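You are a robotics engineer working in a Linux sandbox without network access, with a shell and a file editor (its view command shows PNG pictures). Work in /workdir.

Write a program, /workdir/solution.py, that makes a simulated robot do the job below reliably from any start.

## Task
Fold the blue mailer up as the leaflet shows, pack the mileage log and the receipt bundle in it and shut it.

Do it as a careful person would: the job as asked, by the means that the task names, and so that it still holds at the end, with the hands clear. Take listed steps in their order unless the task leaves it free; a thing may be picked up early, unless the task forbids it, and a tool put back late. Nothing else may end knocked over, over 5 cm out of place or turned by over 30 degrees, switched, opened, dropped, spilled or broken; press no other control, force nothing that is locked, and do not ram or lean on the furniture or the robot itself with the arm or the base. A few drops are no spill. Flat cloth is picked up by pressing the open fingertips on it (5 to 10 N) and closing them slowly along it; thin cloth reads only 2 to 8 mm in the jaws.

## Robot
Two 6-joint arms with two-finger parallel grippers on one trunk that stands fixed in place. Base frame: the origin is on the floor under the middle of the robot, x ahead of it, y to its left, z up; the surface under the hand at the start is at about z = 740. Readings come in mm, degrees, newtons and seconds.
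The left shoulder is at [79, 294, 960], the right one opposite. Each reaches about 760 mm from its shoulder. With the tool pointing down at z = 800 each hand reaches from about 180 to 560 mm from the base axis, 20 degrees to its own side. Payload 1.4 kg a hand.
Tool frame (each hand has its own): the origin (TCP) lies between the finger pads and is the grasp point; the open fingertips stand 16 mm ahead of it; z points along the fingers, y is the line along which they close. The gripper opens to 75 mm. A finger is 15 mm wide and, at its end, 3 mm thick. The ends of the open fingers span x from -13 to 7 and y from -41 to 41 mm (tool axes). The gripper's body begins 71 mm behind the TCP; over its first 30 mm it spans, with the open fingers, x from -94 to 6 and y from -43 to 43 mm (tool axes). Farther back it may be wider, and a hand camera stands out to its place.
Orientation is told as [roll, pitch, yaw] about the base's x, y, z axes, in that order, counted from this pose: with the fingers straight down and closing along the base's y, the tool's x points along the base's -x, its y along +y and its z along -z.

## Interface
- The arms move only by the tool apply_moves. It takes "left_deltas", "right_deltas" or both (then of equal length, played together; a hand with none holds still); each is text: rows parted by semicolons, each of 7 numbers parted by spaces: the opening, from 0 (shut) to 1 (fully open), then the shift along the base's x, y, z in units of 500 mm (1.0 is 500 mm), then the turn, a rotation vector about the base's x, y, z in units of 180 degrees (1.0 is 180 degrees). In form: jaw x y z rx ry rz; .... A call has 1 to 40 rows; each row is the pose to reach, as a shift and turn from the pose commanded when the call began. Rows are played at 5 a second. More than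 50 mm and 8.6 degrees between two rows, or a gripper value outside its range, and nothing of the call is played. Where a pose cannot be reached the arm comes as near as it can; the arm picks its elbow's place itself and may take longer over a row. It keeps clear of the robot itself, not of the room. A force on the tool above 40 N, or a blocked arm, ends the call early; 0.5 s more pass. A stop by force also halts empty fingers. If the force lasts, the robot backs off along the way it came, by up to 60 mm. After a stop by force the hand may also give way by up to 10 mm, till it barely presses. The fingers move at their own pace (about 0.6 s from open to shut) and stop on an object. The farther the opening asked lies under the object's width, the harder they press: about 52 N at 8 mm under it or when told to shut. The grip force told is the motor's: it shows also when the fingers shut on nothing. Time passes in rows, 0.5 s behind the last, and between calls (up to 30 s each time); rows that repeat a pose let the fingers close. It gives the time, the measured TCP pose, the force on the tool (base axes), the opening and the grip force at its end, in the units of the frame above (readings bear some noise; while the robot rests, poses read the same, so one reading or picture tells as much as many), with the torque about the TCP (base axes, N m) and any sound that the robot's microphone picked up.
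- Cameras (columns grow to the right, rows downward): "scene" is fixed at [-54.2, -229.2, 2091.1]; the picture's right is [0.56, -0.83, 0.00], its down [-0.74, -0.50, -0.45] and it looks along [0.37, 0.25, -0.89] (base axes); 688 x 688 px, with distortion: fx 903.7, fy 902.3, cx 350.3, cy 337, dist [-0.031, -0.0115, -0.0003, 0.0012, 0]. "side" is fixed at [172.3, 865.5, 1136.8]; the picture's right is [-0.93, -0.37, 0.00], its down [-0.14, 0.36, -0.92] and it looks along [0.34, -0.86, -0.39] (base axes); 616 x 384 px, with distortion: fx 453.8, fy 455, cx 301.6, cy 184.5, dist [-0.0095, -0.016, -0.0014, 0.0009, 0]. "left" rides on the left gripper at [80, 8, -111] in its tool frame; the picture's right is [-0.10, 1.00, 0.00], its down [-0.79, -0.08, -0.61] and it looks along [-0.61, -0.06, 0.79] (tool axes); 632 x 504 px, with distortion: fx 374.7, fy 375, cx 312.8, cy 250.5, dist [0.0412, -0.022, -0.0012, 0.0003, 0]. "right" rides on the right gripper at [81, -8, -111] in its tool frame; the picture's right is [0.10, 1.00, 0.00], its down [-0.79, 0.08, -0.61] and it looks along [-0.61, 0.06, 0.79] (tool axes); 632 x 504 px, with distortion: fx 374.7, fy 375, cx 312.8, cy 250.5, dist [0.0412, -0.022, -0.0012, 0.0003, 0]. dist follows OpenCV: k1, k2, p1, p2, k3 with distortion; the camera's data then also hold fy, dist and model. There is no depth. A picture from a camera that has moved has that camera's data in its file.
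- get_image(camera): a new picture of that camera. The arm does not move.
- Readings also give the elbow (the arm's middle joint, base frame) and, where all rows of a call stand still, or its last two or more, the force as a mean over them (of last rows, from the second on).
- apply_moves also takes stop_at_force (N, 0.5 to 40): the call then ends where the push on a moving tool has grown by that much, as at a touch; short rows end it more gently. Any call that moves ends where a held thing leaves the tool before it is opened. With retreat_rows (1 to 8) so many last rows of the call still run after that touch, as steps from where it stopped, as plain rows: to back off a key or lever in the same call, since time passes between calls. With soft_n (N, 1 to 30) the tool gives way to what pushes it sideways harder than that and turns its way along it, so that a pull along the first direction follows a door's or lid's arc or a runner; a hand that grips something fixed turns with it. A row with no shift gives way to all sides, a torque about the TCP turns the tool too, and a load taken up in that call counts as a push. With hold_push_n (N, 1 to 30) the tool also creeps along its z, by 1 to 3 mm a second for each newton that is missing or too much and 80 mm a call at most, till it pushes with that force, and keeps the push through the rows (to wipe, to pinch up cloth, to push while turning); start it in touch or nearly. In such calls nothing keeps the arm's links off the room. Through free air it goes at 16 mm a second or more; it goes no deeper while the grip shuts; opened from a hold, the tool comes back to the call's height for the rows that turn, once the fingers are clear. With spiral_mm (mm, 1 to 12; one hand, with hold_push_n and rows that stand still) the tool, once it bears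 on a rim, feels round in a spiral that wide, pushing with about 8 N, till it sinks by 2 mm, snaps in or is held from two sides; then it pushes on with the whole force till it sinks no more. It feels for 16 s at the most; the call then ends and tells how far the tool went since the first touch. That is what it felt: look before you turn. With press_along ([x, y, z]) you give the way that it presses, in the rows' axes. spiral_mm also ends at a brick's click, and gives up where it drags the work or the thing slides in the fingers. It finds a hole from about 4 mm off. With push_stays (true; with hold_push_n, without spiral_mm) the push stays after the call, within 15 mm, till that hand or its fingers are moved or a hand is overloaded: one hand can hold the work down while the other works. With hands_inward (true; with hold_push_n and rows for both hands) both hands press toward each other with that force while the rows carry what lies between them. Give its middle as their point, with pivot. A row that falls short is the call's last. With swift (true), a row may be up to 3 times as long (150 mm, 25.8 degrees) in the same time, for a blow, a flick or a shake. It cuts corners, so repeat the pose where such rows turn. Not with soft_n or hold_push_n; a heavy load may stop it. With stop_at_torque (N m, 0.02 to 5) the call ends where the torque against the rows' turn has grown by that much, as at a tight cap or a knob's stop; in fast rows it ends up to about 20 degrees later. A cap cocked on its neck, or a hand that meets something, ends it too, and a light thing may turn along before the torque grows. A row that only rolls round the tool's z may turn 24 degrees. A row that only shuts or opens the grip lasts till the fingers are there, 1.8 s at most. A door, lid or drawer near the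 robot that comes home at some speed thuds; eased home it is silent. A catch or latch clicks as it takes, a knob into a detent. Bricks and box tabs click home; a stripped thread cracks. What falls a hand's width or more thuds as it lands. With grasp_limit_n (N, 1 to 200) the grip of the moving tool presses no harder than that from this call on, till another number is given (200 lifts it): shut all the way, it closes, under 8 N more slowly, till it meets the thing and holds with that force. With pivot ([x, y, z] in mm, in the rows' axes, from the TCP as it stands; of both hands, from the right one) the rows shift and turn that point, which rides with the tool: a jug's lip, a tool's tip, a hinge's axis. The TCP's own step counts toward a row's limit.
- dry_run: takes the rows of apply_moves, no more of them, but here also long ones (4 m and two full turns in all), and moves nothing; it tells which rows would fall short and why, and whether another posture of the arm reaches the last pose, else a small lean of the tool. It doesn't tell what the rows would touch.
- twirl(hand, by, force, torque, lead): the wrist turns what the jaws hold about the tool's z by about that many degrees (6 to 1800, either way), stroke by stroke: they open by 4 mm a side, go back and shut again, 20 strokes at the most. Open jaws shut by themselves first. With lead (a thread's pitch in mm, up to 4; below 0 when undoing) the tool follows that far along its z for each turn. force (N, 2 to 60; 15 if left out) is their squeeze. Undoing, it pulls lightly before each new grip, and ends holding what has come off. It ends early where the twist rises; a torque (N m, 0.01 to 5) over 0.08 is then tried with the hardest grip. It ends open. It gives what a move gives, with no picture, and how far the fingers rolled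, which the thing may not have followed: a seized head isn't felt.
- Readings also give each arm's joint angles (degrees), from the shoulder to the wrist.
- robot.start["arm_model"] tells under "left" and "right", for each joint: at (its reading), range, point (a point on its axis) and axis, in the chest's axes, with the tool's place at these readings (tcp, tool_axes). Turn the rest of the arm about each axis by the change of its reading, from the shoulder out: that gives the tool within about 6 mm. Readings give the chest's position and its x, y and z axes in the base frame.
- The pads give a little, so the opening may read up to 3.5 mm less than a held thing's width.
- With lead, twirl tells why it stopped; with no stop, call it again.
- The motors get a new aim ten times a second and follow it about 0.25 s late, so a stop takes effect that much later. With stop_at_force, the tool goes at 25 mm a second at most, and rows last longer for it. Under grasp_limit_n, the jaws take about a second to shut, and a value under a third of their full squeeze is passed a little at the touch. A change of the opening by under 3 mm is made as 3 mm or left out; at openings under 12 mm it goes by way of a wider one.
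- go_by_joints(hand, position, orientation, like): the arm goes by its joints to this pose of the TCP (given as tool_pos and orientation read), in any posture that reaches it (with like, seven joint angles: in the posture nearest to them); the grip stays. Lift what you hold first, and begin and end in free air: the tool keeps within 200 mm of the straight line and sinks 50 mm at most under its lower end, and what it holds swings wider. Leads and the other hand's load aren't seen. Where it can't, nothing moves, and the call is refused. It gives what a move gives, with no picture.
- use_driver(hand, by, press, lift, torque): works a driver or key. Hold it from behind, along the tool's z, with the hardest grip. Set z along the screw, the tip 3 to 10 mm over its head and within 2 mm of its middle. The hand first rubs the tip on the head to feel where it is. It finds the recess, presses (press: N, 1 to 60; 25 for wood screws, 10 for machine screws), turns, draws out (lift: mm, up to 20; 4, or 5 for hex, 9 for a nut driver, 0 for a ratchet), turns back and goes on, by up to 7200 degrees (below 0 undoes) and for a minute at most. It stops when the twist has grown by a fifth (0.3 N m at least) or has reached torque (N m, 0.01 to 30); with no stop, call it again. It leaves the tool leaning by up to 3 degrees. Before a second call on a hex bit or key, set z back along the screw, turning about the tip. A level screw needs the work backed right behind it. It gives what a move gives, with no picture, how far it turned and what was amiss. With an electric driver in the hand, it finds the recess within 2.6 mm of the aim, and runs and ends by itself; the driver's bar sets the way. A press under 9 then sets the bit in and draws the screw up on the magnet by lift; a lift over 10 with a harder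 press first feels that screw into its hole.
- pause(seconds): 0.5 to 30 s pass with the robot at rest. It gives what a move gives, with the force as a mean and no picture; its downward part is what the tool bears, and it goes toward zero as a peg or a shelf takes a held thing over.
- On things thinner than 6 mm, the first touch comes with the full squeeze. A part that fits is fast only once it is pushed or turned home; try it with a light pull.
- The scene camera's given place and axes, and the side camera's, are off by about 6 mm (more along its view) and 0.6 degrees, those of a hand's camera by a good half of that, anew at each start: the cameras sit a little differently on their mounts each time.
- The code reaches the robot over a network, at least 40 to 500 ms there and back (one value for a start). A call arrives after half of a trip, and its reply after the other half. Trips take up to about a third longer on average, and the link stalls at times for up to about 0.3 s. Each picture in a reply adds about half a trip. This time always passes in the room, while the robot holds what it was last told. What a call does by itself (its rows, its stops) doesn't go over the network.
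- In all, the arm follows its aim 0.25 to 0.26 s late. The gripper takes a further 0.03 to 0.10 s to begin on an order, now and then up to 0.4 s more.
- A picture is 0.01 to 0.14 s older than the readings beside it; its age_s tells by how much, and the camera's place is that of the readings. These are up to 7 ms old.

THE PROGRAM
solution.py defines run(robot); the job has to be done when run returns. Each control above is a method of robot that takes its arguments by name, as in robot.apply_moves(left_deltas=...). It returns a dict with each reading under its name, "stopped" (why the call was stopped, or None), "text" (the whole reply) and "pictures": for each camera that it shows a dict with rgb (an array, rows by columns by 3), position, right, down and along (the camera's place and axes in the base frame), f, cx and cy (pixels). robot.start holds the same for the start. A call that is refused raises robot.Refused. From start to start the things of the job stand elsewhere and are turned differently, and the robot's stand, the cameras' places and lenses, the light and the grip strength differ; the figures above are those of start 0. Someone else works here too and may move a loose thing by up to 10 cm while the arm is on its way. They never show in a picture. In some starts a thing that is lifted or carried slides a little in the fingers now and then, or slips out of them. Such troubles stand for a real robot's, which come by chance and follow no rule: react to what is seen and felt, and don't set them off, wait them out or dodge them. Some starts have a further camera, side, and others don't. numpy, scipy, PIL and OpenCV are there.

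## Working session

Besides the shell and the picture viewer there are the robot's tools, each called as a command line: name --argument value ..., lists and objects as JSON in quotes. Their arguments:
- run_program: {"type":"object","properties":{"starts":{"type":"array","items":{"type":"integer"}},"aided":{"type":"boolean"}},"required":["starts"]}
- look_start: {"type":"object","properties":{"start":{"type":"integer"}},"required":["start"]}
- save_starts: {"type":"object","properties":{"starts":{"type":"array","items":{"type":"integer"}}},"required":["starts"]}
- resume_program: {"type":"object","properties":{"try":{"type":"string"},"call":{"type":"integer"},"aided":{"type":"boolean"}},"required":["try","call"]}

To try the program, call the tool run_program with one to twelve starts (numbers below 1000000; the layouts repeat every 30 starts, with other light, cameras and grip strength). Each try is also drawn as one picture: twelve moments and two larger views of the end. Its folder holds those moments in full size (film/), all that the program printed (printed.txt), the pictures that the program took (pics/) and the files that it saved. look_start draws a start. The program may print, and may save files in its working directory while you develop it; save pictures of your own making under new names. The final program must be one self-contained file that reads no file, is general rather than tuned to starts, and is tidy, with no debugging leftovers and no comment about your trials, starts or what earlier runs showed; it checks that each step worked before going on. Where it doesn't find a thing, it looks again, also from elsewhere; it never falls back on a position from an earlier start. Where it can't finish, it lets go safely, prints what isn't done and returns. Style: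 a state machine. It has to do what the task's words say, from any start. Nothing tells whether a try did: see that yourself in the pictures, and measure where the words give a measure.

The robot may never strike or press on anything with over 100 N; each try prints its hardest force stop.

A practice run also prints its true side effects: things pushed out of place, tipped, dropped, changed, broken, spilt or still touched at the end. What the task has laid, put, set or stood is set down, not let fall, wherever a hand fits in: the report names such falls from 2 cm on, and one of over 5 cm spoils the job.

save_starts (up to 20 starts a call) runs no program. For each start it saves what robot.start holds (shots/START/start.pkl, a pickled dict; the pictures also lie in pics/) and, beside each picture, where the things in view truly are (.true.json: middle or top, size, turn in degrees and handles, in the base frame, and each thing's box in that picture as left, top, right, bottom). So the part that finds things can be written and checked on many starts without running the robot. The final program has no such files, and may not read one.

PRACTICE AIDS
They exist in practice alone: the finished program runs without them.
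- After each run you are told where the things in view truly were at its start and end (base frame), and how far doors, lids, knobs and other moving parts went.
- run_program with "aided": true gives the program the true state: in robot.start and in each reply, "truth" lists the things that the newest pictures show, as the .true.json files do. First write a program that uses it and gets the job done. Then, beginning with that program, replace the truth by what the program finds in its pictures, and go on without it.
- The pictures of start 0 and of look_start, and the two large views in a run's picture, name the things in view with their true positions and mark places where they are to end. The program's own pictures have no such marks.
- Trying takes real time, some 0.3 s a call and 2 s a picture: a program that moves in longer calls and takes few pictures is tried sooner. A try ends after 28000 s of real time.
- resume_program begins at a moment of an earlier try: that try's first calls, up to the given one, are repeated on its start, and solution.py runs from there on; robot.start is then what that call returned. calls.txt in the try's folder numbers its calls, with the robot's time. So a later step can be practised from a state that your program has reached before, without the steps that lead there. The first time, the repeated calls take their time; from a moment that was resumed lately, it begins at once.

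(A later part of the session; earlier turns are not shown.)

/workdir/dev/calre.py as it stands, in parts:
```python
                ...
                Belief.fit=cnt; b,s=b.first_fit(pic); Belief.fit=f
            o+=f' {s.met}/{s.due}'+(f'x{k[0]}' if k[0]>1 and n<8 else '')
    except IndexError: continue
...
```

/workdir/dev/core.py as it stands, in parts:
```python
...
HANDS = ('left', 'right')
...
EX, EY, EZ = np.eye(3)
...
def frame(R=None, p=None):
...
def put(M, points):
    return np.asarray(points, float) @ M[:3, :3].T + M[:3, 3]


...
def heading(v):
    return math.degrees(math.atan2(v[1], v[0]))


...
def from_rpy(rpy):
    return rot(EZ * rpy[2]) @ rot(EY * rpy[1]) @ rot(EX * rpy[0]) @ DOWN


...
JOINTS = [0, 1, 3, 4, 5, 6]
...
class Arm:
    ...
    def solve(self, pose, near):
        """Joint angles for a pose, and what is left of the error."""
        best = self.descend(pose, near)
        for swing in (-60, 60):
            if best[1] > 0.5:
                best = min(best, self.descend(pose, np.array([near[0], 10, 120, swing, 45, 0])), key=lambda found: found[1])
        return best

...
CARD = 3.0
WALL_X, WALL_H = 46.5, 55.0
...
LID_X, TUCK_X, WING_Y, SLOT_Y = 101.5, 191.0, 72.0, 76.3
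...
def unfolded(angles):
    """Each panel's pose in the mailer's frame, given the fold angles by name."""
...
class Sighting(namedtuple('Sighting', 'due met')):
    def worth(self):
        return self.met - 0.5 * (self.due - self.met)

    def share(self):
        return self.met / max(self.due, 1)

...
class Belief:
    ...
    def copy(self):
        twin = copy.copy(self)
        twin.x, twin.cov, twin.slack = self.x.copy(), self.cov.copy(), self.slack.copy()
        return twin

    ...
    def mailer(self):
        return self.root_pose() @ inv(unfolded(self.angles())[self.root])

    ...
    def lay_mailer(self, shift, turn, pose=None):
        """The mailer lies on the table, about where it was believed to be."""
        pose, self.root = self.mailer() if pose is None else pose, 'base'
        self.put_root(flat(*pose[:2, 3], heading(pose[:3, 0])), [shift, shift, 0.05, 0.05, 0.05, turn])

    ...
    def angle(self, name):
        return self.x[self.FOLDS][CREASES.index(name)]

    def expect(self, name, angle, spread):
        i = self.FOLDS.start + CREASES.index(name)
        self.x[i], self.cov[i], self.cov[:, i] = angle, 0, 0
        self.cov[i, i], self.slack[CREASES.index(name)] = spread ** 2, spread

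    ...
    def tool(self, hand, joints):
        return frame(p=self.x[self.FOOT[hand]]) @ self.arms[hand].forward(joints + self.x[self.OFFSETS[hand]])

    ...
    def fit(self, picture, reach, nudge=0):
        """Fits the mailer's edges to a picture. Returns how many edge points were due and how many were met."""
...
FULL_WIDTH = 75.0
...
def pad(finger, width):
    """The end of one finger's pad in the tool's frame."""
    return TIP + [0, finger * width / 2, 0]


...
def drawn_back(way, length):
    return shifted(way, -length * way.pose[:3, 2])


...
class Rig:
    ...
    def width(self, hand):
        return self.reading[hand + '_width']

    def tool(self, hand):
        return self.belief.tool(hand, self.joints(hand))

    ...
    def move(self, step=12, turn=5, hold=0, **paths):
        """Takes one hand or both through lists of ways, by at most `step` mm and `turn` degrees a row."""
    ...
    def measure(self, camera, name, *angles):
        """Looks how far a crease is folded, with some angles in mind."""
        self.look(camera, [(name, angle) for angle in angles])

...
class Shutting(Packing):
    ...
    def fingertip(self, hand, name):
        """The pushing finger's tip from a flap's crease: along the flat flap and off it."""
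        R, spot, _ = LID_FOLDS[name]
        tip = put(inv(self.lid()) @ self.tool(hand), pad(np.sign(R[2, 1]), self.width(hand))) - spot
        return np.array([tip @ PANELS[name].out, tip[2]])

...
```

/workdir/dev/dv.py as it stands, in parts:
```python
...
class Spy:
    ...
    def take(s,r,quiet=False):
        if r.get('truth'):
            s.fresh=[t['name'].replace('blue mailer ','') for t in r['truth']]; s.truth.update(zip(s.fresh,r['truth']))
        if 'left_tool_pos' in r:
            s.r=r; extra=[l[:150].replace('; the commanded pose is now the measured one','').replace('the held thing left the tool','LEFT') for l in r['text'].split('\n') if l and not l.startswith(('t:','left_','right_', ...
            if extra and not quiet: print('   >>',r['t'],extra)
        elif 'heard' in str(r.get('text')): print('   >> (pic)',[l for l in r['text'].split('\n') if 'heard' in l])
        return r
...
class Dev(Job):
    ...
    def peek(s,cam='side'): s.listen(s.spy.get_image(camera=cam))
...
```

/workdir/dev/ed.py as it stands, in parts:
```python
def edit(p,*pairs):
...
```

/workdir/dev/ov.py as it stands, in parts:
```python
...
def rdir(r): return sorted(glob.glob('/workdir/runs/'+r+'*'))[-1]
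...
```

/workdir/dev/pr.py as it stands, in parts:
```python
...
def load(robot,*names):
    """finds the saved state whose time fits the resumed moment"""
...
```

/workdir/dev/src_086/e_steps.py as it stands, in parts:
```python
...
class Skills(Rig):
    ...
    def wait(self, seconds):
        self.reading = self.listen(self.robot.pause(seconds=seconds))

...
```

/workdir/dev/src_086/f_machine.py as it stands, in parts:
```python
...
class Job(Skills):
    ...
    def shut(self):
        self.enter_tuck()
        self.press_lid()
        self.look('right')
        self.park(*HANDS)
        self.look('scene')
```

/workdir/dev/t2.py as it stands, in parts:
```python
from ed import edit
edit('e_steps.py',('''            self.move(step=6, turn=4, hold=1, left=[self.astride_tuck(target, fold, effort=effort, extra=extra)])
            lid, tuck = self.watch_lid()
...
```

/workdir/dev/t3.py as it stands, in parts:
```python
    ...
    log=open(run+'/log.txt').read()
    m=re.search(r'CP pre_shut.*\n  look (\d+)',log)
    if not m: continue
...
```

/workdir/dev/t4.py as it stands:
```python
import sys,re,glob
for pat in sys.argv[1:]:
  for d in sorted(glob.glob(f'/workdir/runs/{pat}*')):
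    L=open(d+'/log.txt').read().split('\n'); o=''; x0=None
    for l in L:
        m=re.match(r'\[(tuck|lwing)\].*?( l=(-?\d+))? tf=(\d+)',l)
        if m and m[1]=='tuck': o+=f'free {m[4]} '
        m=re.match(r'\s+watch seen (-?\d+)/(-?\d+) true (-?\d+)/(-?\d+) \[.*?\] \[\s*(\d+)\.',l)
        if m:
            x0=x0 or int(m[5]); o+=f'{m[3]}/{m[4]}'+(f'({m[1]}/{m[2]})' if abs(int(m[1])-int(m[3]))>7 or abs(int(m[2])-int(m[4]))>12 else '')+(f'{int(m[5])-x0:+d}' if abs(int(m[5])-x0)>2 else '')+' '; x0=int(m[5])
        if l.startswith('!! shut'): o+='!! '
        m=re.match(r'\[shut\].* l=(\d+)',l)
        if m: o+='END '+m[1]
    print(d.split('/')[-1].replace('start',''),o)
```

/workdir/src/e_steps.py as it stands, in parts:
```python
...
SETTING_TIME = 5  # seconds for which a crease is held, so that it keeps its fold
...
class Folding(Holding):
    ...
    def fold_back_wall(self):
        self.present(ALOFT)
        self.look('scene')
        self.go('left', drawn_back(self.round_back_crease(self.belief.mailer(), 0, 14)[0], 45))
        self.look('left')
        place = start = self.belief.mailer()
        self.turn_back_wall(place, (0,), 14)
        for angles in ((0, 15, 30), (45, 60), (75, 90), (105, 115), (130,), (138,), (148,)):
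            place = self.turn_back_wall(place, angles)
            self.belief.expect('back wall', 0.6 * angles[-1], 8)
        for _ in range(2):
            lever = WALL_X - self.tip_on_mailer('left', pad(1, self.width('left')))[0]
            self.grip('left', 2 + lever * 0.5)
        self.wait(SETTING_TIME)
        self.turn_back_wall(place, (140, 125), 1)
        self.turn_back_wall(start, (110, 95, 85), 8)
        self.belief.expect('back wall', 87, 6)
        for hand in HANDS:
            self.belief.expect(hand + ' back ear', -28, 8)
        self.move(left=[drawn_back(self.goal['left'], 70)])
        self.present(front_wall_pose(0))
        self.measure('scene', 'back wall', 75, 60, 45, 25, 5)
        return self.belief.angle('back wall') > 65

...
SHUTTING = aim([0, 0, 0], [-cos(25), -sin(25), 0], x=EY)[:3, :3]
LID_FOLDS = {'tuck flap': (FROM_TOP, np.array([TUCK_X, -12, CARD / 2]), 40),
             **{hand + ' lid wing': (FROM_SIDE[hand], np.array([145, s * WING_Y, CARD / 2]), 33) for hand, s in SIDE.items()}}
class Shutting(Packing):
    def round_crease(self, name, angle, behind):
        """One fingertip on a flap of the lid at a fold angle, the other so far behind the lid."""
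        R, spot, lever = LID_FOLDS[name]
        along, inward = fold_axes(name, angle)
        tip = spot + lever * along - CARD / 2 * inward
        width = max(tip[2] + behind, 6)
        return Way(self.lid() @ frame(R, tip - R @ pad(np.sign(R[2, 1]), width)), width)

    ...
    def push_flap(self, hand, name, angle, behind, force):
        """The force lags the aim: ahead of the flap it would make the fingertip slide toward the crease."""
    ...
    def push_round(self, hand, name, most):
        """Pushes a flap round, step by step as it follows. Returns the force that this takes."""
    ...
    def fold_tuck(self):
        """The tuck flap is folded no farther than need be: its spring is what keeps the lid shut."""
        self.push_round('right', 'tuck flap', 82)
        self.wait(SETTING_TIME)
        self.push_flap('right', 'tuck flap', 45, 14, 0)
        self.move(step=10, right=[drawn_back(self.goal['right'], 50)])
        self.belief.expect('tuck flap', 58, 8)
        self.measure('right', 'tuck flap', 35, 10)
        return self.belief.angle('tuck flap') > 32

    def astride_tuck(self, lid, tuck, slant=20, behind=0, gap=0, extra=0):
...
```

```bash
cd /workdir; for r in runs/142_* runs/122_*; do echo "$(basename $r) $(sed -n '/^CP pre_tuck/,/^\[tuck\]/p' $r/log.txt | grep '^  look' | sed 's/.*\(right\|left\|scene\) \([0-9]*\/[0-9]*\) at.*tilt [0-9]* \(.*\)| TRUE\(.*\)/\2 \3 T \4/' | sed -E 's/(lfe|lbe|llw|low|lwt|liw|rfe|rbe|rlw|row|rwt|riw|fw)=-?[0-9]+ ?//g; s/box \[.*\] -?[0-9]+ tilt [0-9]+//' | tr '\n' ';') $(grep '^\[tuck\]' $r/log.txt | grep -o 'tf=[0-9]*')"; done | cut -c1-200; ls runs/142_start52 | grep -v snap_ | tr '\n' ' '
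```

```text
142_start33 40/42 bw=86  T   bw=89 l=-2 ;59/62 bw=87 tf=52  T   bw=90 l=-3 tf=51 ; tf=51
142_start35 53/53 bw=90  T   bw=90 ;56/57 bw=90 tf=42  T   bw=90 l=-1 tf=42 ; tf=42
142_start39 54/55 bw=90  T   bw=90 ;72/74 bw=91 tf=56  T   bw=90 tf=56 ; tf=56
142_start45 53/55 bw=89  T   bw=90 ;57/59 bw=89 tf=43  T   bw=90 tf=43 ; tf=43
142_start47 55/55 bw=90  T   bw=90 ;64/67 bw=91 tf=65  T   bw=90 tf=65 ; tf=65
142_start48 54/56 bw=90  T   bw=90 ;70/73 bw=90 tf=52  T   bw=90 tf=54 ; tf=54
142_start49 54/55 bw=90  T   bw=90 ;69/70 bw=91 tf=57  T   bw=90 tf=58 ; tf=58
142_start50 44/47 bw=89  T   bw=90 l=-1 ;67/71 bw=89 tf=61  T   bw=90 l=-1 tf=61 ; tf=61
142_start51 35/41 bw=89  T   bw=90 ;74/78 bw=90 tf=54  T   bw=90 tf=53 ; tf=53
142_start52 42/42 bw=86  T   bw=89 l=-2 ;51/53 bw=87 tf=36  T   bw=90 l=-2 tf=35 ; tf=35
142_start53 40/46 bw=89  T   bw=90 ;64/64 bw=89 tf=59  T   bw=90 tf=58 ; tf=58
142_start54 46/47 bw=89  T   bw=90 ;65/66 bw=89 tf=54  T   bw=90 tf=54 ; tf=54
122_start32 46/47 bw=89  T   bw=89 l=-2 ;59/61 bw=89 tf=66  T   bw=90 l=-2 tf=67 ; tf=67
122_start33  
122_start34 42/46 bw=89  T   bw=90 ;60/61 bw=89 tf=66  T   bw=90 tf=66 ; tf=66
122_start36 52/53 bw=90  T   bw=90 ;60/62 bw=90 tf=56  T   bw=90 tf=56 ; tf=56
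122_start37 49/50 bw=89  T   bw=90 ;57/60 bw=89 tf=55  T   bw=90 tf=54 ; tf=54
122_start38 52/54 bw=90  T   bw=90 ;63/65 bw=90 tf=64  T   bw=90 tf=64 ; tf=64
122_start40 39/39 bw=87  T   bw=89 l=-2 ;55/56 bw=87 tf=42  T   bw=90 l=-2 tf=42 ; tf=42
122_start41 44/44 bw=89  T   bw=90 ;61/62 bw=89 tf=65  T   bw=90 tf=66 ; tf=66
122_start42  
122_start43 52/55 bw=90  T   bw=90 ;57/59 bw=90 tf=58  T   bw=90 tf=58 ; tf=58
122_start44 54/55 bw=90  T   bw=90 ;75/76 bw=91 tf=54  T   bw=90 tf=53 ; tf=53
122_start46 43/45 bw=89  T   bw=89 l=-2 ;73/76 bw=89 tf=59  T   bw=90 l=-2 tf=59 ; tf=59
calls.txt film film.png log.txt pics printed.txt solution.py state_pre_bundle.pkl state_pre_bw.pkl state_pre_fw.pkl state_pre_lears.pkl state_pre_llock.pkl state_pre_log.pkl state_pre_lraise.pkl state_pre_lwing.pkl state_pre_rbw.pkl state_pre_rears.pkl state_pre_rlock.pkl state_pre_rraise.pkl state_pre_rwing.pkl state_pre_shut.pkl state_pre_shut_370.pkl state_pre_tuck.pkl state_search_bw.pkl state_search_shut.pkl state_search_shut_408.pkl state_search_shut_421.pkl state_trouble368.pkl state_trouble378.pkl state_trouble398.pkl state_trouble414.pkl state_trouble427.pkl 
```

```bash
cd /workdir; grep -H '^CP pre_tuck' runs/142_*/log.txt | sed 's/runs\///; s/\/log.txt//' | tr '\n' ';'; cat > dev/exp.py <<'E'
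from pr import *
def run(robot):
    g=load(robot,'142_'); g.until='tuck'
    pf=g.push_flap
    def f(hand,name,angle,behind,force):
        pf(hand,name,angle,behind,force); g.peek('right'); T=g.spy.truth; t=g.fingertip(hand,name)
        print(f"push {angle:.0f} F {force:.1f} felt {heading(t):.0f} lever {norm(t):.0f} true tf {T['tuck flap']['now']:.0f} lid {T['lid']['now']:.0f} believed lid {g.belief.angle('lid'):.0f} w {g.width(hand)} box {T['blue mailer']['centre']} tilt {T['blue mailer']['tilt']}")
    g.push_flap=f
    g.run(g.work)
E
```

```text
142_start33:CP pre_tuck call 275 t 614.8;142_start35:CP pre_tuck call 264 t 602.9;142_start39:CP pre_tuck call 264 t 615.0;142_start45:CP pre_tuck call 265 t 604.7;142_start47:CP pre_tuck call 263 t 615.3;142_start48:CP pre_tuck call 266 t 580.5;142_start49:CP pre_tuck call 300 t 658.1;142_start50:CP pre_tuck call 276 t 590.1;142_start51:CP pre_tuck call 260 t 551.9;142_start52:CP pre_tuck call 269 t 580.6;142_start53:CP pre_tuck call 279 t 636.7;142_start54:CP pre_tuck call 267 t 585.8;
```

resume_program --try "142_start52" --call 269 --aided true

```text
start 52: the program ran to its end; ended at 608 s after 22 calls; force stops 0; side effects: records box lid is still touched; records box left dust is still touched; picture: runs/143_start52/film.png
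truly, at the start (base frame, mm): blue mailer middle [277.0, 63.0, 741.0], turned -90.0 degrees; mileage log middle [375.0, -273.0, 752.0], turned 90.0 degrees; blue mailer inside top [281.0, 63.0, 743.0], turned -90.0 degrees; receipt bundle middle [475.0, -280.0, 752.0], turned 81.0 degrees; blue mailer front wall middle [203.0, 64.0, 741.0], turned to 0.0 degrees (shut 90.0, open 0.0); blue mailer back wall middle [351.0, 63.0, 741.0], turned to -0.0 degrees (shut 90.0, open 0.0); blue mailer right outer wall middle [276.0, -48.0, 741.0], turned to -0.0 degrees (shut 90.0, open 0.0); blue mailer right front ear middle [203.0, -36.0, 741.0], turned to -0.0 degrees (shut 90.0, open 0.0); blue mailer right back ear middle [348.0, -37.0, 741.0], turned to 0.0 degrees (shut 90.0, open 0.0); blue mailer left outer wall middle [277.0, 174.0, 741.0], turned to -0.0 degrees (shut 90.0, open 0.0); blue mailer right wall top middle [276.0, -79.0, 741.0], turned to -0.0 degrees (shut 90.0, open 0.0); blue mailer left front ear middle [205.0, 164.0, 741.0], turned to -0.0 degrees (shut 90.0, open 0.0); blue mailer left back ear middle [350.0, 163.0, 741.0], turned to 0.0 degrees (shut 90.0, open 0.0); blue mailer lid middle [423.0, 62.0, 741.0], turned to -0.0 degrees (shut 90.0, open 0.0); blue mailer left wall top middle [277.0, 205.0, 741.0], turned to -0.0 degrees (shut 90.0, open 0.0); blue mailer right inner wall middle [275.0, -109.0, 741.0], turned to -0.0 degrees (shut 90.0, open 0.0)
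truly, at the end (base frame, mm): blue mailer middle [351.0, 126.0, 743.0], turned -95.0 degrees; mileage log middle [362.0, 119.0, 752.0], turned 85.0 degrees; blue mailer inside top [355.0, 126.0, 744.0], turned -95.0 degrees; receipt bundle middle [353.0, 119.0, 768.0], turned -93.0 degrees; blue mailer left lid wing middle [409.0, 213.0, 841.0], turned to 0.4 degrees (shut 90.0, open 0.0); blue mailer lid middle [401.0, 122.0, 841.0], turned to -1.2 degrees (shut 90.0, open 0.0); blue mailer tuck flap middle [392.0, 123.0, 907.0], turned to 32.3 degrees (shut 90.0, open 0.0); blue mailer left wall top middle [359.0, 206.0, 797.0], turned to 93.1 degrees (shut 90.0, open 0.0); blue mailer left back ear middle [385.0, 204.0, 768.0], turned to 89.4 degrees (shut 90.0, open 0.0); blue mailer left inner wall middle [358.0, 203.0, 771.0], turned to 86.2 degrees (shut 90.0, open 0.0); blue mailer left outer wall middle [358.0, 210.0, 770.0], turned to 89.5 degrees (shut 90.0, open 0.0); blue mailer back wall middle [398.0, 122.0, 769.0], turned to 89.5 degrees (shut 90.0, open 0.0); blue mailer left front ear middle [332.0, 209.0, 769.0], turned to 89.4 degrees (shut 90.0, open 0.0); blue mailer right lid wing middle [375.0, 51.0, 842.0], turned to 85.8 degrees (shut 90.0, open 0.0); blue mailer front wall middle [305.0, 130.0, 771.0], turned to 89.5 degrees (shut 90.0, open 0.0); blue mailer right wall top middle [345.0, 46.0, 797.0], turned to 94.6 degrees (shut 90.0, open 0.0)
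truly, parts that move: blue mailer front wall turns from 90 (shut) to 0 (open) degrees: 0 at the start, 0 to 105.1 on the way, 89.5 at the end; blue mailer back wall turns from 90 (shut) to 0 (open) degrees: -0 at the start, -0.4 to 152.4 on the way, 89.5 at the end; blue mailer right outer wall turns from 90 (shut) to 0 (open) degrees: -0 at the start, -0.5 to 90 on the way, 89.5 at the end; blue mailer right front ear turns from 90 (shut) to 0 (open) degrees: -0 at the start, -0 to 158.1 on the way, 89.4 at the end; blue mailer right back ear turns from 90 (shut) to 0 (open) degrees: 0 at the start, -55.3 to 146.9 on the way, 89.4 at the end; blue mailer left outer wall turns from 90 (shut) to 0 (open) degrees: -0 at the start, -1.8 to 90.5 on the way, 89.5 at the end; blue mailer right wall top turns from 90 (shut) to 0 (open) degrees: -0 at the start, -0 to 98.7 on the way, 94.6 at the end; blue mailer left front ear turns from 90 (shut) to 0 (open) degrees: -0 at the start, -0 to 159.6 on the way, 89.4 at the end
```

```bash
cd /workdir; ./last 1
```

```text
== 143_start52
push -25 F 0.0 felt -23 lever 45 true tf -0 lid -2 believed lid -0 w 6.2 box [350.0, 127.0, 742.0] tilt 0
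push 22 F 4.4 felt 12 lever 34 true tf 13 lid -2 believed lid -0 w 29.0 box [349.0, 128.0, 742.0] tilt 0
push 34 F 5.6 felt 17 lever 34 true tf 16 lid -1 believed lid -0 w 36.1 box [349.0, 128.0, 741.0] tilt 0
push 39 F 6.4 felt 24 lever 34 true tf 23 lid -1 believed lid -0 w 39.3 box [349.0, 128.0, 742.0] tilt 0
push 46 F 7.1 felt 39 lever 34 true tf 43 lid -1 believed lid -0 w 42.8 box [349.0, 128.0, 742.0] tilt 0
push 61 F 7.2 felt 77 lever 50 true tf 86 lid -1 believed lid -0 w 49.5 box [350.0, 127.0, 743.0] tilt 1
push 94 F 5.2 felt 83 lever 54 true tf 40 lid 2 believed lid -0 w 55.7 box [351.0, 126.0, 745.0] tilt 5
push 45 F 0.0 felt 42 lever 40 true tf 34 lid -1 believed lid -0 w 42.6 box [351.0, 127.0, 743.0] tilt 2
[tuck] t=607 box [351, 126, 743] -5 tilt 1 fw=90 bw=90 l=-1 tf=32 lfe=89 lbe=89 low=90 lwt=93 liw=86 rlw=86 rwt=95
```

```bash
cd /workdir; ls runs/142_start35 | grep snap | tail -16 | tr '\n' ' '; sed -n 1,40p dev/ov.py
```

```text
snap_094_scene.pkl snap_095_right.pkl snap_096_right.pkl snap_097_scene.pkl snap_098_left.pkl snap_099_right.pkl snap_100_side.pkl snap_101_right.pkl snap_102_right.pkl snap_103_scene.pkl snap_104_left.pkl snap_105_right.pkl snap_106_side.pkl snap_107_right.pkl snap_108_right.pkl snap_109_scene.pkl """overlay of the stored belief, refitted, on snaps: ov.py run n1 n2 ..."""
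import sys,glob,pickle,cv2,numpy as np,os
from core import *
def arms_of(run):
    N=int(run.split('start')[-1]); st=pickle.load(open(sorted(glob.glob(run+'/state_*.pkl') or glob.glob(f'/workdir/runs/*start{N}/state_*.pkl'))[0],'rb'))[0]; return st['arms']
def load(run,n):
    p=pickle.load(open(glob.glob(f'{run}/snap_{n:03d}_*.pkl')[0],'rb'))
    pic=Picture(p['cam'],p); pic.joints,pic.mount,pic.width=p.get('joints'),p.get('mount'),p.get('width')
    if 'hidden' in p: pic.hidden=np.unpackbits(p['hidden'])[:pic.blue.size].reshape(pic.blue.shape)
    b=Belief(arms_of(run)); b.x,b.cov,b.anchor,b.root=p['x'].copy(),p['cov'].copy(),p['anchor'].copy(),p['root']
    b.slack=p.get('slack',np.where(abs(b.x[Belief.FOLDS])<1,.1,np.where(abs(b.x[Belief.FOLDS]-90)<1.5,1.5,5)))
    if pic.name in HANDS: b.last_joints={pic.name:pic.joints+30}
    return p,pic,b
def draw(pic,b,tag=''):
    e,_=b.edges(pic,b.camera(pic),b.mailer(),b.angles())
    im=np.ascontiguousarray(pic.rgb[...,::-1]); im=(255*(im/255.)**.8).astype(np.uint8); im[pic.hidden>0]=im[pic.hidden>0]*.6+[0,0,60]
    if len(e.panel):
        off,found=find_edges(pic.blue,e.pixels,e.normals,np.full(len(e.panel),4.))
        for u,ok in zip(e.pixels,found&(abs(off)<2)): cv2.circle(im,tuple(u.round().astype(int)),2,(0,255,0) if ok else (0,0,255),-1)
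    if pic.name in HANDS: im=np.ascontiguousarray(im[::-1,::-1])
    else:
        u=pic.project(put(inv(b.camera(pic)),b.mailer()[:3,3])); k=2.2
        im=cv2.warpAffine(im,np.array([[k,0,316-k*u[0]],[0,k,252-k*u[1]]]),(632,504),flags=cv2.INTER_CUBIC)
    cv2.putText(im,tag,(4,18),0,.55,(0,0,0),3);cv2.putText(im,tag,(4,18),0,.55,(0,255,255),1); return im
def show(ims,cols=3,w=520):
    ims=[cv2.resize(i,(w,int(w*.8)),interpolation=cv2.INTER_AREA) for i in ims]; cols=min(cols,len(ims))
    while len(ims)%cols: ims.append(ims[0]*0)
    cv2.imwrite('/workdir/pics/v.png',np.vstack([np.hstack(ims[i:i+cols]) for i in range(0,len(ims),cols)]))
def rdir(r): return sorted(glob.glob('/workdir/runs/'+r+'*'))[-1]
if __name__=='__main__':
    ims=[]
    for a in sys.argv[1:]:
        if ':' in a: r,a=a.split(':'); run=rdir(r)
        p,pic,b=load(run,int(a)); b,(d,m)=b.after(pic,25); ims.append(draw(pic,b,f'{a} {p["cam"]} {m}/{d} {p["tag"]}'))
    show(ims)
```

```bash
cd /workdir/dev; python3 ov.py 142_start35:96 102 103 108 109 142_start54:96
```

```text
(no output)
```

View /workdir/pics/v.png

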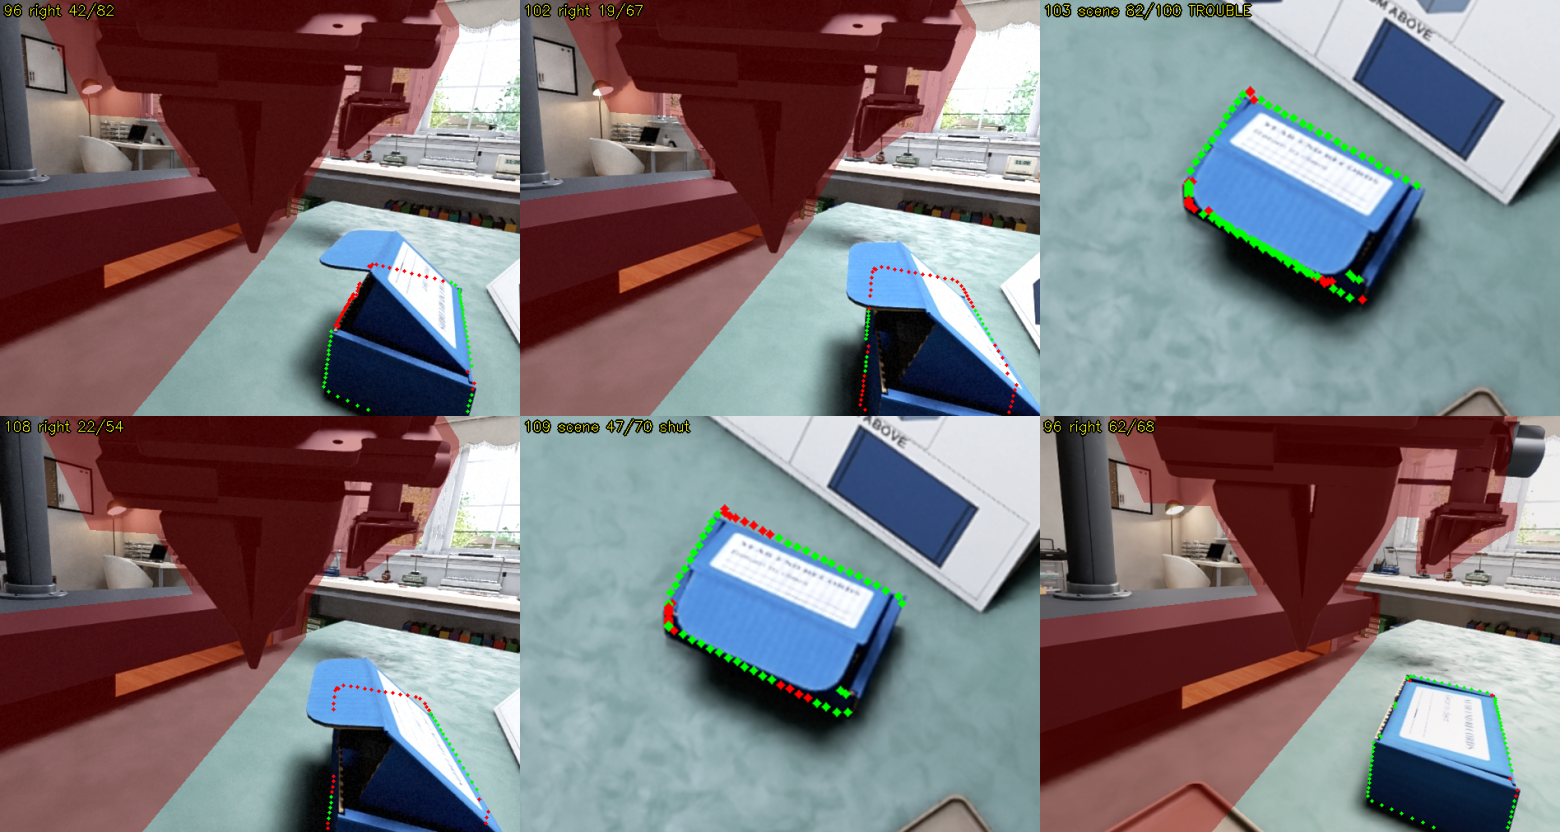

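```bash
cd /workdir/dev; cat > t1.py <<'E'
from ov import *
import re
for run in sorted(glob.glob('/workdir/runs/142_*')):
    L=open(run+'/log.txt').read(); L=L[L.index('CP pre_shut'):]
    n=int(re.findall(r'look (\d+) left',L)[0])+1; o=''
    while glob.glob(f'{run}/snap_{n:03d}_*'):
        p,pic,b=load(run,n); n+=1
        if p['tag']: break
        if pic.name=='right' and pic.width<5: b.lay_mailer(4,2)
        if pic.name in HANDS: b.last_joints={pic.name:pic.joints}
        s=b.fit(pic,25); o+=f"{s.met}/{s.due}"+(',' if pic.name=='scene' else ' ')
    print(run[-2:],o)
E
python3 t1.py
```

```text
33 51/54,40/74 65/66,43/82 60/61,47/84 59/59,45/82 60/61,40/82 52/62,39/81 64/66,36/80 55/56,35/72 55/56,33/68 56/58,27/59 63/67 
35 83/136,28/54 74/125,27/55 78/120,49/62 79/114,64/77 13/102,4/96 13/105,4/111 15/68,3/107 40/93,79/97 40/92 
39 12/12,36/55 12/12,41/70 12/12,45/80 19/19,40/60 22/22,36/54 24/24,42/67 43/44,56/89 43/44,59/83 54/61 
45 29/37,40/53 29/39,43/56 27/35,44/52 20/26,36/50 19/20,35/48 26/31,31/44 37/40,21/39 40/43,19/29 58/62 
47 23/23,36/62 20/21,38/59 16/17,45/59 35/46,44/59 46/47,39/51 45/46,28/37 48/50,25/31 47/49,27/37 69/72 
48 26/39,35/68 29/48,54/88 26/45,57/87 15/21,41/64 22/29,33/52 23/34,42/55 25/33,25/37 25/33,24/36 62/66 
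49 42/57,30/51 41/49,28/53 39/45,44/67 41/42,41/65 30/30,25/45 30/30,24/40 30/31,38/59 30/31,43/67 54/62 
50 51/74,34/51 37/67,33/49 41/59,43/56 42/65,38/48 46/59,36/45 42/45,33/44 48/52,22/25 52/56,18/24 52/62,19/26 65/70 
51 49/56,22/67 41/49,32/67 33/41,24/57 30/43,26/56 29/39,23/53 20/24,19/48 29/33,14/40 35/36,13/30 58/68 
52 39/55,52/76 35/49,68/91 12/46,11/51 12/46,9/56 16/43,6/58 11/38,10/48 15/38,15/40 12/36,14/39 13/44,13/37 6/69 
53 35/41,38/79 41/41,45/94 43/44,34/82 40/41,29/58 38/47,23/48 50/55,31/45 56/59,17/29 71/82,23/30 66/70 
54 32/35,53/76 53/60,58/80 20/54,51/64 26/35,35/56 39/48,30/54 42/51,45/57 45/54,37/50 47/57,30/40 60/65 
```

```bash
cd /workdir/dev; python3 - <<'E'
from ed import edit
edit('e_steps.py',
("np.array([TUCK_X, -12, CARD / 2]), 40)","np.array([TUCK_X, -12, CARD / 2]), 32)"),
("""        \"\"\"The tuck flap is folded no farther than need be: its spring is what keeps the lid shut.\"\"\"
        self.push_round('right', 'tuck flap', 82)
""","""        \"\"\"The tuck flap has to stay bent to be led in, and springy to keep the lid shut.\"\"\"
        self.push_round('right', 'tuck flap', 100)
"""),
("""        self.belief.expect('tuck flap', 58, 8)
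        self.measure('right', 'tuck flap', 35, 10)
        return self.belief.angle('tuck flap') > 32
""","""        self.belief.expect('tuck flap', 65, 8)
        self.measure('right', 'tuck flap', 45, 30, 10)
        return self.belief.angle('tuck flap') > 55
"""))
E
python3 mk.py; sed -i "s/; g.until='tuck'//; s/        pf(hand,name,angle,behind,force); g.peek/        pf(hand,name,angle,behind,force)\n        if name!='tuck flap': return\n        g.peek/" exp.py; cat exp.py
```

```text
from pr import *
def run(robot):
    g=load(robot,'142_')
    pf=g.push_flap
    def f(hand,name,angle,behind,force):
        pf(hand,name,angle,behind,force)
        if name!='tuck flap': return
        g.peek('right'); T=g.spy.truth; t=g.fingertip(hand,name)
        print(f"push {angle:.0f} F {force:.1f} felt {heading(t):.0f} lever {norm(t):.0f} true tf {T['tuck flap']['now']:.0f} lid {T['lid']['now']:.0f} believed lid {g.belief.angle('lid'):.0f} w {g.width(hand)} box {T['blue mailer']['centre']} tilt {T['blue mailer']['tilt']}")
    g.push_flap=f
    g.run(g.work)
```

resume_program --try "142_start52" --call 269 --aided true

```text
start 52: the program ran to its end; ended at 1011 s after 228 calls; force stops 0; side effects: none; picture: runs/144_start52/film.png
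truly, at the start (base frame, mm): blue mailer middle [277.0, 63.0, 741.0], turned -90.0 degrees; mileage log middle [375.0, -273.0, 752.0], turned 90.0 degrees; blue mailer inside top [281.0, 63.0, 743.0], turned -90.0 degrees; receipt bundle middle [475.0, -280.0, 752.0], turned 81.0 degrees; blue mailer front wall middle [203.0, 64.0, 741.0], turned to 0.0 degrees (shut 90.0, open 0.0); blue mailer back wall middle [351.0, 63.0, 741.0], turned to -0.0 degrees (shut 90.0, open 0.0); blue mailer right outer wall middle [276.0, -48.0, 741.0], turned to -0.0 degrees (shut 90.0, open 0.0); blue mailer right front ear middle [203.0, -36.0, 741.0], turned to -0.0 degrees (shut 90.0, open 0.0); blue mailer right back ear middle [348.0, -37.0, 741.0], turned to 0.0 degrees (shut 90.0, open 0.0); blue mailer left outer wall middle [277.0, 174.0, 741.0], turned to -0.0 degrees (shut 90.0, open 0.0); blue mailer right wall top middle [276.0, -79.0, 741.0], turned to -0.0 degrees (shut 90.0, open 0.0); blue mailer left front ear middle [205.0, 164.0, 741.0], turned to -0.0 degrees (shut 90.0, open 0.0); blue mailer left back ear middle [350.0, 163.0, 741.0], turned to 0.0 degrees (shut 90.0, open 0.0); blue mailer lid middle [423.0, 62.0, 741.0], turned to -0.0 degrees (shut 90.0, open 0.0); blue mailer left wall top middle [277.0, 205.0, 741.0], turned to -0.0 degrees (shut 90.0, open 0.0); blue mailer right inner wall middle [275.0, -109.0, 741.0], turned to -0.0 degrees (shut 90.0, open 0.0)
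truly, at the end (base frame, mm): blue mailer middle [436.0, 146.0, 741.0], turned -108.0 degrees; mileage log middle [447.0, 126.0, 751.0], turned 73.0 degrees; records tray middle [425.0, -277.0, 745.0], turned 86.0 degrees; blue mailer left lid wing middle [459.0, 214.0, 817.0], turned to 92.9 degrees (shut 90.0, open 0.0); blue mailer left front ear middle [435.0, 231.0, 767.0], turned to 89.4 degrees (shut 90.0, open 0.0); blue mailer left wall top middle [460.0, 223.0, 796.0], turned to 93.0 degrees (shut 90.0, open 0.0); blue mailer tuck flap middle [404.0, 156.0, 849.0], turned to 85.2 degrees (shut 90.0, open 0.0); blue mailer left outer wall middle [461.0, 226.0, 769.0], turned to 89.5 degrees (shut 90.0, open 0.0); blue mailer left inner wall middle [459.0, 219.0, 769.0], turned to 86.3 degrees (shut 90.0, open 0.0); blue mailer front wall middle [392.0, 160.0, 769.0], turned to 90.6 degrees (shut 90.0, open 0.0); blue mailer lid middle [451.0, 142.0, 830.0], turned to 41.6 degrees (shut 90.0, open 0.0); blue mailer back wall middle [480.0, 133.0, 769.0], turned to 90.3 degrees (shut 90.0, open 0.0); blue mailer right lid wing middle [415.0, 76.0, 817.0], turned to 87.3 degrees (shut 90.0, open 0.0); blue mailer right wall top middle [412.0, 70.0, 796.0], turned to 94.5 degrees (shut 90.0, open 0.0); blue mailer right outer wall middle [411.0, 67.0, 769.0], turned to 89.5 degrees (shut 90.0, open 0.0)
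truly, parts that move: blue mailer front wall turns from 90 (shut) to 0 (open) degrees: 0 at the start, 0 to 91.4 on the way, 90.6 at the end; blue mailer back wall turns from 90 (shut) to 0 (open) degrees: -0 at the start, -0 to 91.4 on the way, 90.3 at the end; blue mailer right outer wall turns from 90 (shut) to 0 (open) degrees: -0 at the start, -0 to 89.5 on the way, 89.5 at the end; blue mailer right front ear turns from 90 (shut) to 0 (open) degrees: -0 at the start, -0 to 89.4 on the way, 89.4 at the end; blue mailer right back ear turns from 90 (shut) to 0 (open) degrees: 0 at the start, 0 to 89.4 on the way, 89.4 at the end; blue mailer left outer wall turns from 90 (shut) to 0 (open) degrees: -0 at the start, -0 to 89.5 on the way, 89.5 at the end; blue mailer right wall top turns from 90 (shut) to 0 (open) degrees: -0 at the start, -0 to 94.6 on the way, 94.5 at the end; blue mailer left front ear turns from 90 (shut) to 0 (open) degrees: -0 at the start, -0 to 89.4 on the way, 89.4 at the end
```

resume_program --try "142_start35" --call 264 --aided true

```text
start 35: the program ran to its end; ended at 990 s after 239 calls; force stops 0; side effects: none; picture: runs/145_start35/film.png
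truly, at the start (base frame, mm): blue mailer middle [296.0, 148.0, 741.0], turned -56.0 degrees; mileage log middle [379.0, -169.0, 752.0], turned -4.0 degrees; blue mailer inside top [300.0, 150.0, 743.0], turned -56.0 degrees; receipt bundle middle [365.0, -268.0, 752.0], turned -13.0 degrees; records tray middle [372.0, -219.0, 745.0], turned -8.0 degrees; blue mailer right inner wall middle [394.0, 7.0, 741.0], turned to -0.0 degrees (shut 90.0, open 0.0); blue mailer back wall middle [358.0, 190.0, 741.0], turned to -0.0 degrees (shut 90.0, open 0.0); blue mailer right wall top middle [377.0, 31.0, 741.0], turned to -0.0 degrees (shut 90.0, open 0.0); blue mailer front wall middle [236.0, 107.0, 741.0], turned to 0.0 degrees (shut 90.0, open 0.0); blue mailer right front ear middle [293.0, 25.0, 741.0], turned to -0.0 degrees (shut 90.0, open 0.0); blue mailer left outer wall middle [234.0, 240.0, 741.0], turned to -0.0 degrees (shut 90.0, open 0.0); blue mailer left back ear middle [300.0, 272.0, 741.0], turned to 0.0 degrees (shut 90.0, open 0.0); blue mailer right outer wall middle [359.0, 57.0, 741.0], turned to -0.0 degrees (shut 90.0, open 0.0); blue mailer left front ear middle [180.0, 190.0, 741.0], turned to -0.0 degrees (shut 90.0, open 0.0); blue mailer right back ear middle [413.0, 107.0, 741.0], turned to 0.0 degrees (shut 90.0, open 0.0); blue mailer left wall top middle [216.0, 265.0, 741.0], turned to -0.0 degrees (shut 90.0, open 0.0)
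truly, at the end (base frame, mm): blue mailer middle [580.0, 125.0, 741.0], turned -75.0 degrees; mileage log middle [593.0, 110.0, 751.0], turned 105.0 degrees; receipt bundle middle [591.0, 103.0, 767.0], turned 105.0 degrees; records tray middle [372.0, -219.0, 745.0], turned -8.0 degrees; blue mailer left wall top middle [559.0, 202.0, 796.0], turned to 92.0 degrees (shut 90.0, open 0.0); blue mailer left outer wall middle [558.0, 205.0, 769.0], turned to 89.5 degrees (shut 90.0, open 0.0); blue mailer left inner wall middle [560.0, 198.0, 770.0], turned to 87.2 degrees (shut 90.0, open 0.0); blue mailer tuck flap middle [550.0, 117.0, 859.0], turned to 74.4 degrees (shut 90.0, open 0.0); blue mailer front wall middle [535.0, 112.0, 769.0], turned to 89.7 degrees (shut 90.0, open 0.0)
truly, parts that move: blue mailer right inner wall turns from 90 (shut) to 0 (open) degrees: -0 at the start, -0 to 110.4 on the way, 85.3 at the end; blue mailer back wall turns from 90 (shut) to 0 (open) degrees: -0 at the start, -0.5 to 154.4 on the way, 90.7 at the end; blue mailer right wall top turns from 90 (shut) to 0 (open) degrees: -0 at the start, -0 to 99.3 on the way, 93.9 at the end; blue mailer front wall turns from 90 (shut) to 0 (open) degrees: 0 at the start, 0 to 104.8 on the way, 89.7 at the end; blue mailer right front ear turns from 90 (shut) to 0 (open) degrees: -0 at the start, -0 to 160.7 on the way, 89.4 at the end; blue mailer left outer wall turns from 90 (shut) to 0 (open) degrees: -0 at the start, -2.9 to 90.5 on the way, 89.5 at the end; blue mailer left back ear turns from 90 (shut) to 0 (open) degrees: 0 at the start, -60.7 to 156.3 on the way, 89.4 at the end; blue mailer right outer wall turns from 90 (shut) to 0 (open) degrees: -0 at the start, -1.7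 to 90.5 on the way, 89.5 at the end
```

```bash
cd /workdir; ./last 2 | grep -v '^  watch' | cut -c1-110; python3 dev/t4.py 144 145
```

```text
== 144_start52
push -25 F 0.0 felt -24 lever 35 true tf -0 lid -2 believed lid -0 w 6.2 box [350.0, 127.0, 742.0] tilt 0
push 22 F 5.4 felt 14 lever 30 true tf 14 lid -2 believed lid -0 w 25.8 box [349.0, 128.0, 742.0] tilt 0
push 36 F 6.2 felt 18 lever 30 true tf 16 lid -1 believed lid -0 w 32.7 box [349.0, 128.0, 741.0] tilt 0
push 40 F 7.0 felt 20 lever 30 true tf 17 lid -1 believed lid -0 w 35.0 box [349.0, 128.0, 742.0] tilt 0
push 42 F 7.8 felt 24 lever 30 true tf 20 lid -1 believed lid -0 w 35.0 box [349.0, 128.0, 742.0] tilt 0
push 46 F 7.9 felt 26 lever 29 true tf 22 lid -1 believed lid -0 w 37.3 box [349.0, 128.0, 742.0] tilt 0
push 48 F 7.9 felt 27 lever 30 true tf 25 lid -1 believed lid -0 w 37.5 box [349.0, 128.0, 742.0] tilt 0
push 49 F 7.9 felt 28 lever 29 true tf 26 lid -1 believed lid -0 w 37.5 box [349.0, 128.0, 742.0] tilt 0
push 50 F 7.9 felt 30 lever 29 true tf 29 lid -1 believed lid -0 w 37.5 box [349.0, 128.0, 742.0] tilt 0
push 52 F 7.9 felt 33 lever 30 true tf 34 lid -1 believed lid -0 w 39.8 box [348.0, 128.0, 742.0] tilt 0
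push 55 F 7.9 felt 36 lever 29 true tf 39 lid -1 believed lid -0 w 39.8 box [349.0, 128.0, 742.0] tilt 0
push 58 F 8.0 felt 54 lever 29 true tf 62 lid -1 believed lid -0 w 42.3 box [349.0, 128.0, 742.0] tilt 0
push 76 F 8.1 felt 76 lever 28 true tf 91 lid -1 believed lid -0 w 46.2 box [348.0, 128.0, 742.0] tilt 0
push 98 F 8.3 felt 121 lever 52 true tf 117 lid 2 believed lid -0 w 46.7 box [350.0, 127.0, 744.0] tilt 3
push 45 F 0.0 felt 125 lever 46 true tf 122 lid -4 believed lid -0 w 43.0 box [342.0, 116.0, 755.0] tilt 4
[tuck] t=615 box [344, 92, 781] -3 tilt 9 bw=90 l=-4 tf=125 low=90 lwt=93 liw=86 rbe=89 rlw=86 row=90 rwt=95 r
   >> 616.9 ['stopped in row 3 (right hand): LEFT']
[lwing] t=672 box [347, 121, 741] -8 tilt 0 fw=90 bw=90 lfe=89 lbe=89 llw=93 low=90 lwt=93 rfe=89 rlw=86 row=9
!! shut work work>work call 405 snap 109
[TROUBLE] t=773 box [293, 159, 741] 23 tilt 0 fw=90 bw=90 l=16 tf=75 lfe=89 llw=93 low=90 lwt=93 liw=86 rlw=86
Trouble in trying to shut the lid: the check fails
!! shut work work>work call 423 snap 115
[TROUBLE] t=826 box [357, 150, 741] 11 tilt 0 fw=91 bw=89 l=54 tf=68 llw=93 low=90 lwt=93 liw=86 rlw=88 row=90
Trouble in trying to shut the lid: the check fails
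== 145_start35
push -25 F 0.0 felt -25 lever 36 true tf -0 lid -1 believed lid -0 w 5.2 box [337.0, 131.0, 741.0] tilt 0
push 22 F 5.4 felt 17 lever 28 true tf 14 lid 0 believed lid -0 w 26.1 box [336.0, 131.0, 742.0] tilt 0
push 39 F 6.4 felt 21 lever 29 true tf 17 lid 0 believed lid -0 w 34.2 box [336.0, 131.0, 741.0] tilt 0
push 43 F 7.2 felt 24 lever 29 true tf 19 lid 0 believed lid -0 w 36.5 box [336.0, 131.0, 741.0] tilt 0
push 46 F 8.0 felt 30 lever 29 true tf 26 lid 0 believed lid -0 w 36.5 box [336.0, 131.0, 742.0] tilt 0
push 52 F 8.1 felt 34 lever 29 true tf 39 lid 0 believed lid -0 w 38.9 box [336.0, 131.0, 742.0] tilt 0
push 56 F 8.0 felt 53 lever 29 true tf 58 lid 0 believed lid -0 w 41.5 box [336.0, 131.0, 742.0] tilt 0
push 75 F 8.0 felt 82 lever 30 true tf 93 lid 0 believed lid -0 w 46.7 box [336.0, 131.0, 742.0] tilt 0
push 104 F 7.6 felt 123 lever 49 true tf 119 lid -0 believed lid -0 w 47.0 box [337.0, 130.0, 742.0] tilt 0
push 45 F 0.0 felt 123 lever 49 true tf 120 lid -4 believed lid -0 w 43.8 box [331.0, 115.0, 760.0] tilt 4
[tuck] t=636 box [333, 96, 782] -1 tilt 10 bw=90 l=-4 tf=124 lfe=89 lbe=89 low=90 lwt=92 liw=87 rbe=89 rlw=95 
   >> 640.8 ['stopped in row 11 (right hand): LEFT']
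[lwing] t=699 box [343, 133, 741] -3 tilt 0 fw=90 bw=90 lbe=89 llw=96 low=90 lwt=92 rfe=89 rbe=89 rlw=77 row=9
!! shut work work>work>shut_lid>enter_tuck call 387 snap 112
[TROUBLE] t=773 box [383, 130, 741] 9 tilt 0 fw=90 bw=91 l=61 tf=130 lfe=89 llw=96 low=90 lwt=92 liw=87 rlw=88
Trouble in trying to shut the lid: the lid does not come down
!! shut work work>work>shut_lid>enter_tuck call 418 snap 129
[TROUBLE] t=825 box [447, 141, 741] -2 tilt 0 fw=90 bw=91 l=59 tf=80 lfe=89 llw=95 low=90 lwt=92 liw=87 rlw=88
Trouble in trying to shut the lid: the lid does not come down
144_52 free 125 8/109 10/114-4 12/118-8 3/132(12/125)-7 11/134 12/136(24/123)-12 16/140-7 9/142(42/108)-32 7/144(43/111)-7 4/145(46/121)-9 11/146(50/122) 18/149(50/128) 29/147(57/127) 41/144(67/127) !! !! 55/92+66 63/94(56/127)+14 67/93(57/137)+12 69/92(62/129)+3 71/89(67/123)+3 !! !! END 42
145_35 free 124 9/108 13/111 9/128-5 18/130 27/130 36/129 48/128 60/126 61/130 61/130 61/130 61/130 61/130 61/130 61/130 61/130 !! 47/91+7 52/98+28 57/94(31/158)+36 56/81(37/138)-3 59/80-4 !! 47/91+12 54/94(50/117)+30 61/97+16 !! 41/110+13 52/120+12 59/120+11 61/120+10 62/123+14 62/123+13 62/123+13 !! !! 
```

```bash
cd /workdir/dev; python3 - <<'E'
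from ed import edit
edit('e_steps.py',
("""        self.wait(SETTING_TIME)
        self.push_flap('right', 'tuck flap', 45, 14, 0)
        self.move(step=10, right=[drawn_back(self.goal['right'], 50)])
""","""        self.wait(SETTING_TIME - 2)
        wide = self.round_crease('tuck flap', 90, -8)._replace(width=FULL_WIDTH)
        self.move(hold=2, left=[self.goal['left']._replace(loads=self.goal['left'].loads[:1])], right=[wide])
        self.move(step=10, right=[drawn_back(wide, 70)])
"""))
E
python3 mk.py; sed -i "s/load(robot,'142_')/load(robot,'142_'); g.until='tuck'/; s/^        g.peek('right'); T=/        if angle<70: return\n        g.peek('right'); T=/" exp.py
cat > t5.py <<'E'
# offline: tracker with rival slides on recorded closings
from ov import *
from q1 import offline
import re
def seq(run):
    L=open(run+'/log.txt').read(); L=L[L.index('CP pre_shut'):]
    n=int(re.findall(r'look (\d+) left',L)[0])+1
    while glob.glob(f'{run}/snap_{n+1:03d}_*'):
        a,b=load(run,n),load(run,n+1); n+=2
        if a[0]['tag'] or a[1].name!='scene' or b[1].name!='right': break
        yield a,b
def felt(b,read):
    q=b.arms['left'].solve(frame(from_rpy(read['left_orientation']),read['left_tool_pos']),np.array(read['left_joint angles'])[JOINTS])[0]
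    T=inv(b.mailer())@b.tool('left',q); w=read['left_width']
    rear,front=(put(T,pad(f,w)) for f in (1,-1))
    out = rear - [WALL_X, 0, CARD / 2 + WALL_H]
    lid = heading([out[2], -out[0]]) + math.degrees(CARD / 2 / norm(out[::2]))
    out = put(inv(unfolded({'back wall': 90, 'lid': lid})['lid']), front) - [TUCK_X, 0, CARD / 2]
    return lid, heading(out[::2]) + math.degrees(CARD / 2 / norm(out[::2]))
def track(run,slides,sp=(7,2),sa=(5,6),reach=25):
    b=None; out=[]
    for (p,sc,b0),(p2,ri,_) in seq(run):
        T=p2['truth']; tx=np.array(T['blue mailer']['centre'][:2])
        if b is None: b=b0; b.last_joints={'right':ri.joints}; off=None
        best=None
        for s in slides:
            r=b.copy(); r.lay_mailer(*sp,b.mailer()@frame(p=s*EX)); due=met=0
            for pic in (sc,ri):
                for nm,a,sd in zip(('lid','tuck flap'),felt(r,p['read']),sa): r.expect(nm,a,sd)
                seen=r.fit(pic,reach); due+=seen.due; met+=seen.met
            seen=Sighting(due,met); sc_=seen.worth()-(4 if s else 0)
            if best is None or sc_>best[0]: best=(sc_,r,seen)
        b=best[1]; e=b.mailer()[:2,3]-tx; off=e if off is None else off
        out.append((b.angle('lid')-T['lid']['now'],b.angle('tuck flap')-T['tuck flap']['now'],(e-off)[0],best[2].share()))
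    return np.array(out)
if __name__=='__main__':
    for r in sys.argv[1:]:
        run=rdir(r)
        for sl in ((0,),(0,-14,14,36)):
            o=track(run,sl); print(r[-8:],len(sl),' '.join('%+.0f/%+.0f/%+.0f'%tuple(x[:3])+('!' if x[3]<.42 else '') for x in o))
E
python3 t5.py 144_start52 142_start52 142_start35 142_start33 142_start51
```

```text
_start52 1 -0/-2/+0 -0/-3/-1 -0/-3/-2 +9/-7/+5 -2/-3/-2 +12/-12/+5 +0/-4/-2 +33/-36/+27! +39/-36/+29! +43/-27/+35! +38/-27/+35! +35/-27/+33! +29/-25/+33! +27/-22/+33!
_start52 4 -0/-2/+0 -0/-3/-1 -1/-3/-2 -1/-3/-2 -2/-2/-2 +5/-7/+1 -0/-4/-2 +3/-4/+1 +2/+0/-1 +2/+1/-1 +1/+6/-3 +2/+6/-3 +1/+8/-3 +2/+12/-3
_start52 1 -1/+14/+0 +2/-1/+0 -12/+97/-36! -26/+83/-34! -29/+82/-35! -19/+76/-31! -14/+74/-33! -14/+79/-33! -12/+73/-34!
_start52 4 -1/+14/+0 +2/-1/+1 -8/+61/-6! +3/-2/+1 +3/-3/+2 +3/-3/+1 +3/-3/+1 +3/-4/+1 +3/-4/+1
_start35 1 -3/+8/+0 -2/+5/+1 +1/+1/+3 +1/+2/+3 -20/+78/-33! -16/+64/-29! -11/+46/-5! +2/+1/+2
_start35 4 -3/+8/+0 -2/+5/+1 +1/+1/+3 +1/+2/+3 +1/+3/+3 +1/+2/+3 +0/+3/+3 +1/+1/+2
_start33 1 -2/+3/+0 -4/+0/-1 -3/+4/-1 -4/+5/-0 -13/+0/-0 -9/+1/-0 +0/+5/-1 +1/+3/-1 -1/+2/-1 -1/+2/-1
_start33 4 -2/+3/+0 -4/+0/-1 -3/+4/-1 -4/+5/+0 -13/+0/+0 -9/+1/+0 +0/+5/-0 +1/+3/-1 -1/+3/-1 -1/+2/-1
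_start51 1 +2/-2/+0 +1/-2/+0 +3/-4/+0 +2/-6/+0 +2/-5/-0 +1/-5/-0 +0/-4/-2 +1/-6/-1
_start51 4 +2/-2/+0 +1/-2/+0 +3/-4/+0 +2/-6/+0 +2/-5/-0 +1/-5/-0 +0/-4/-2 +1/-7/-1
```

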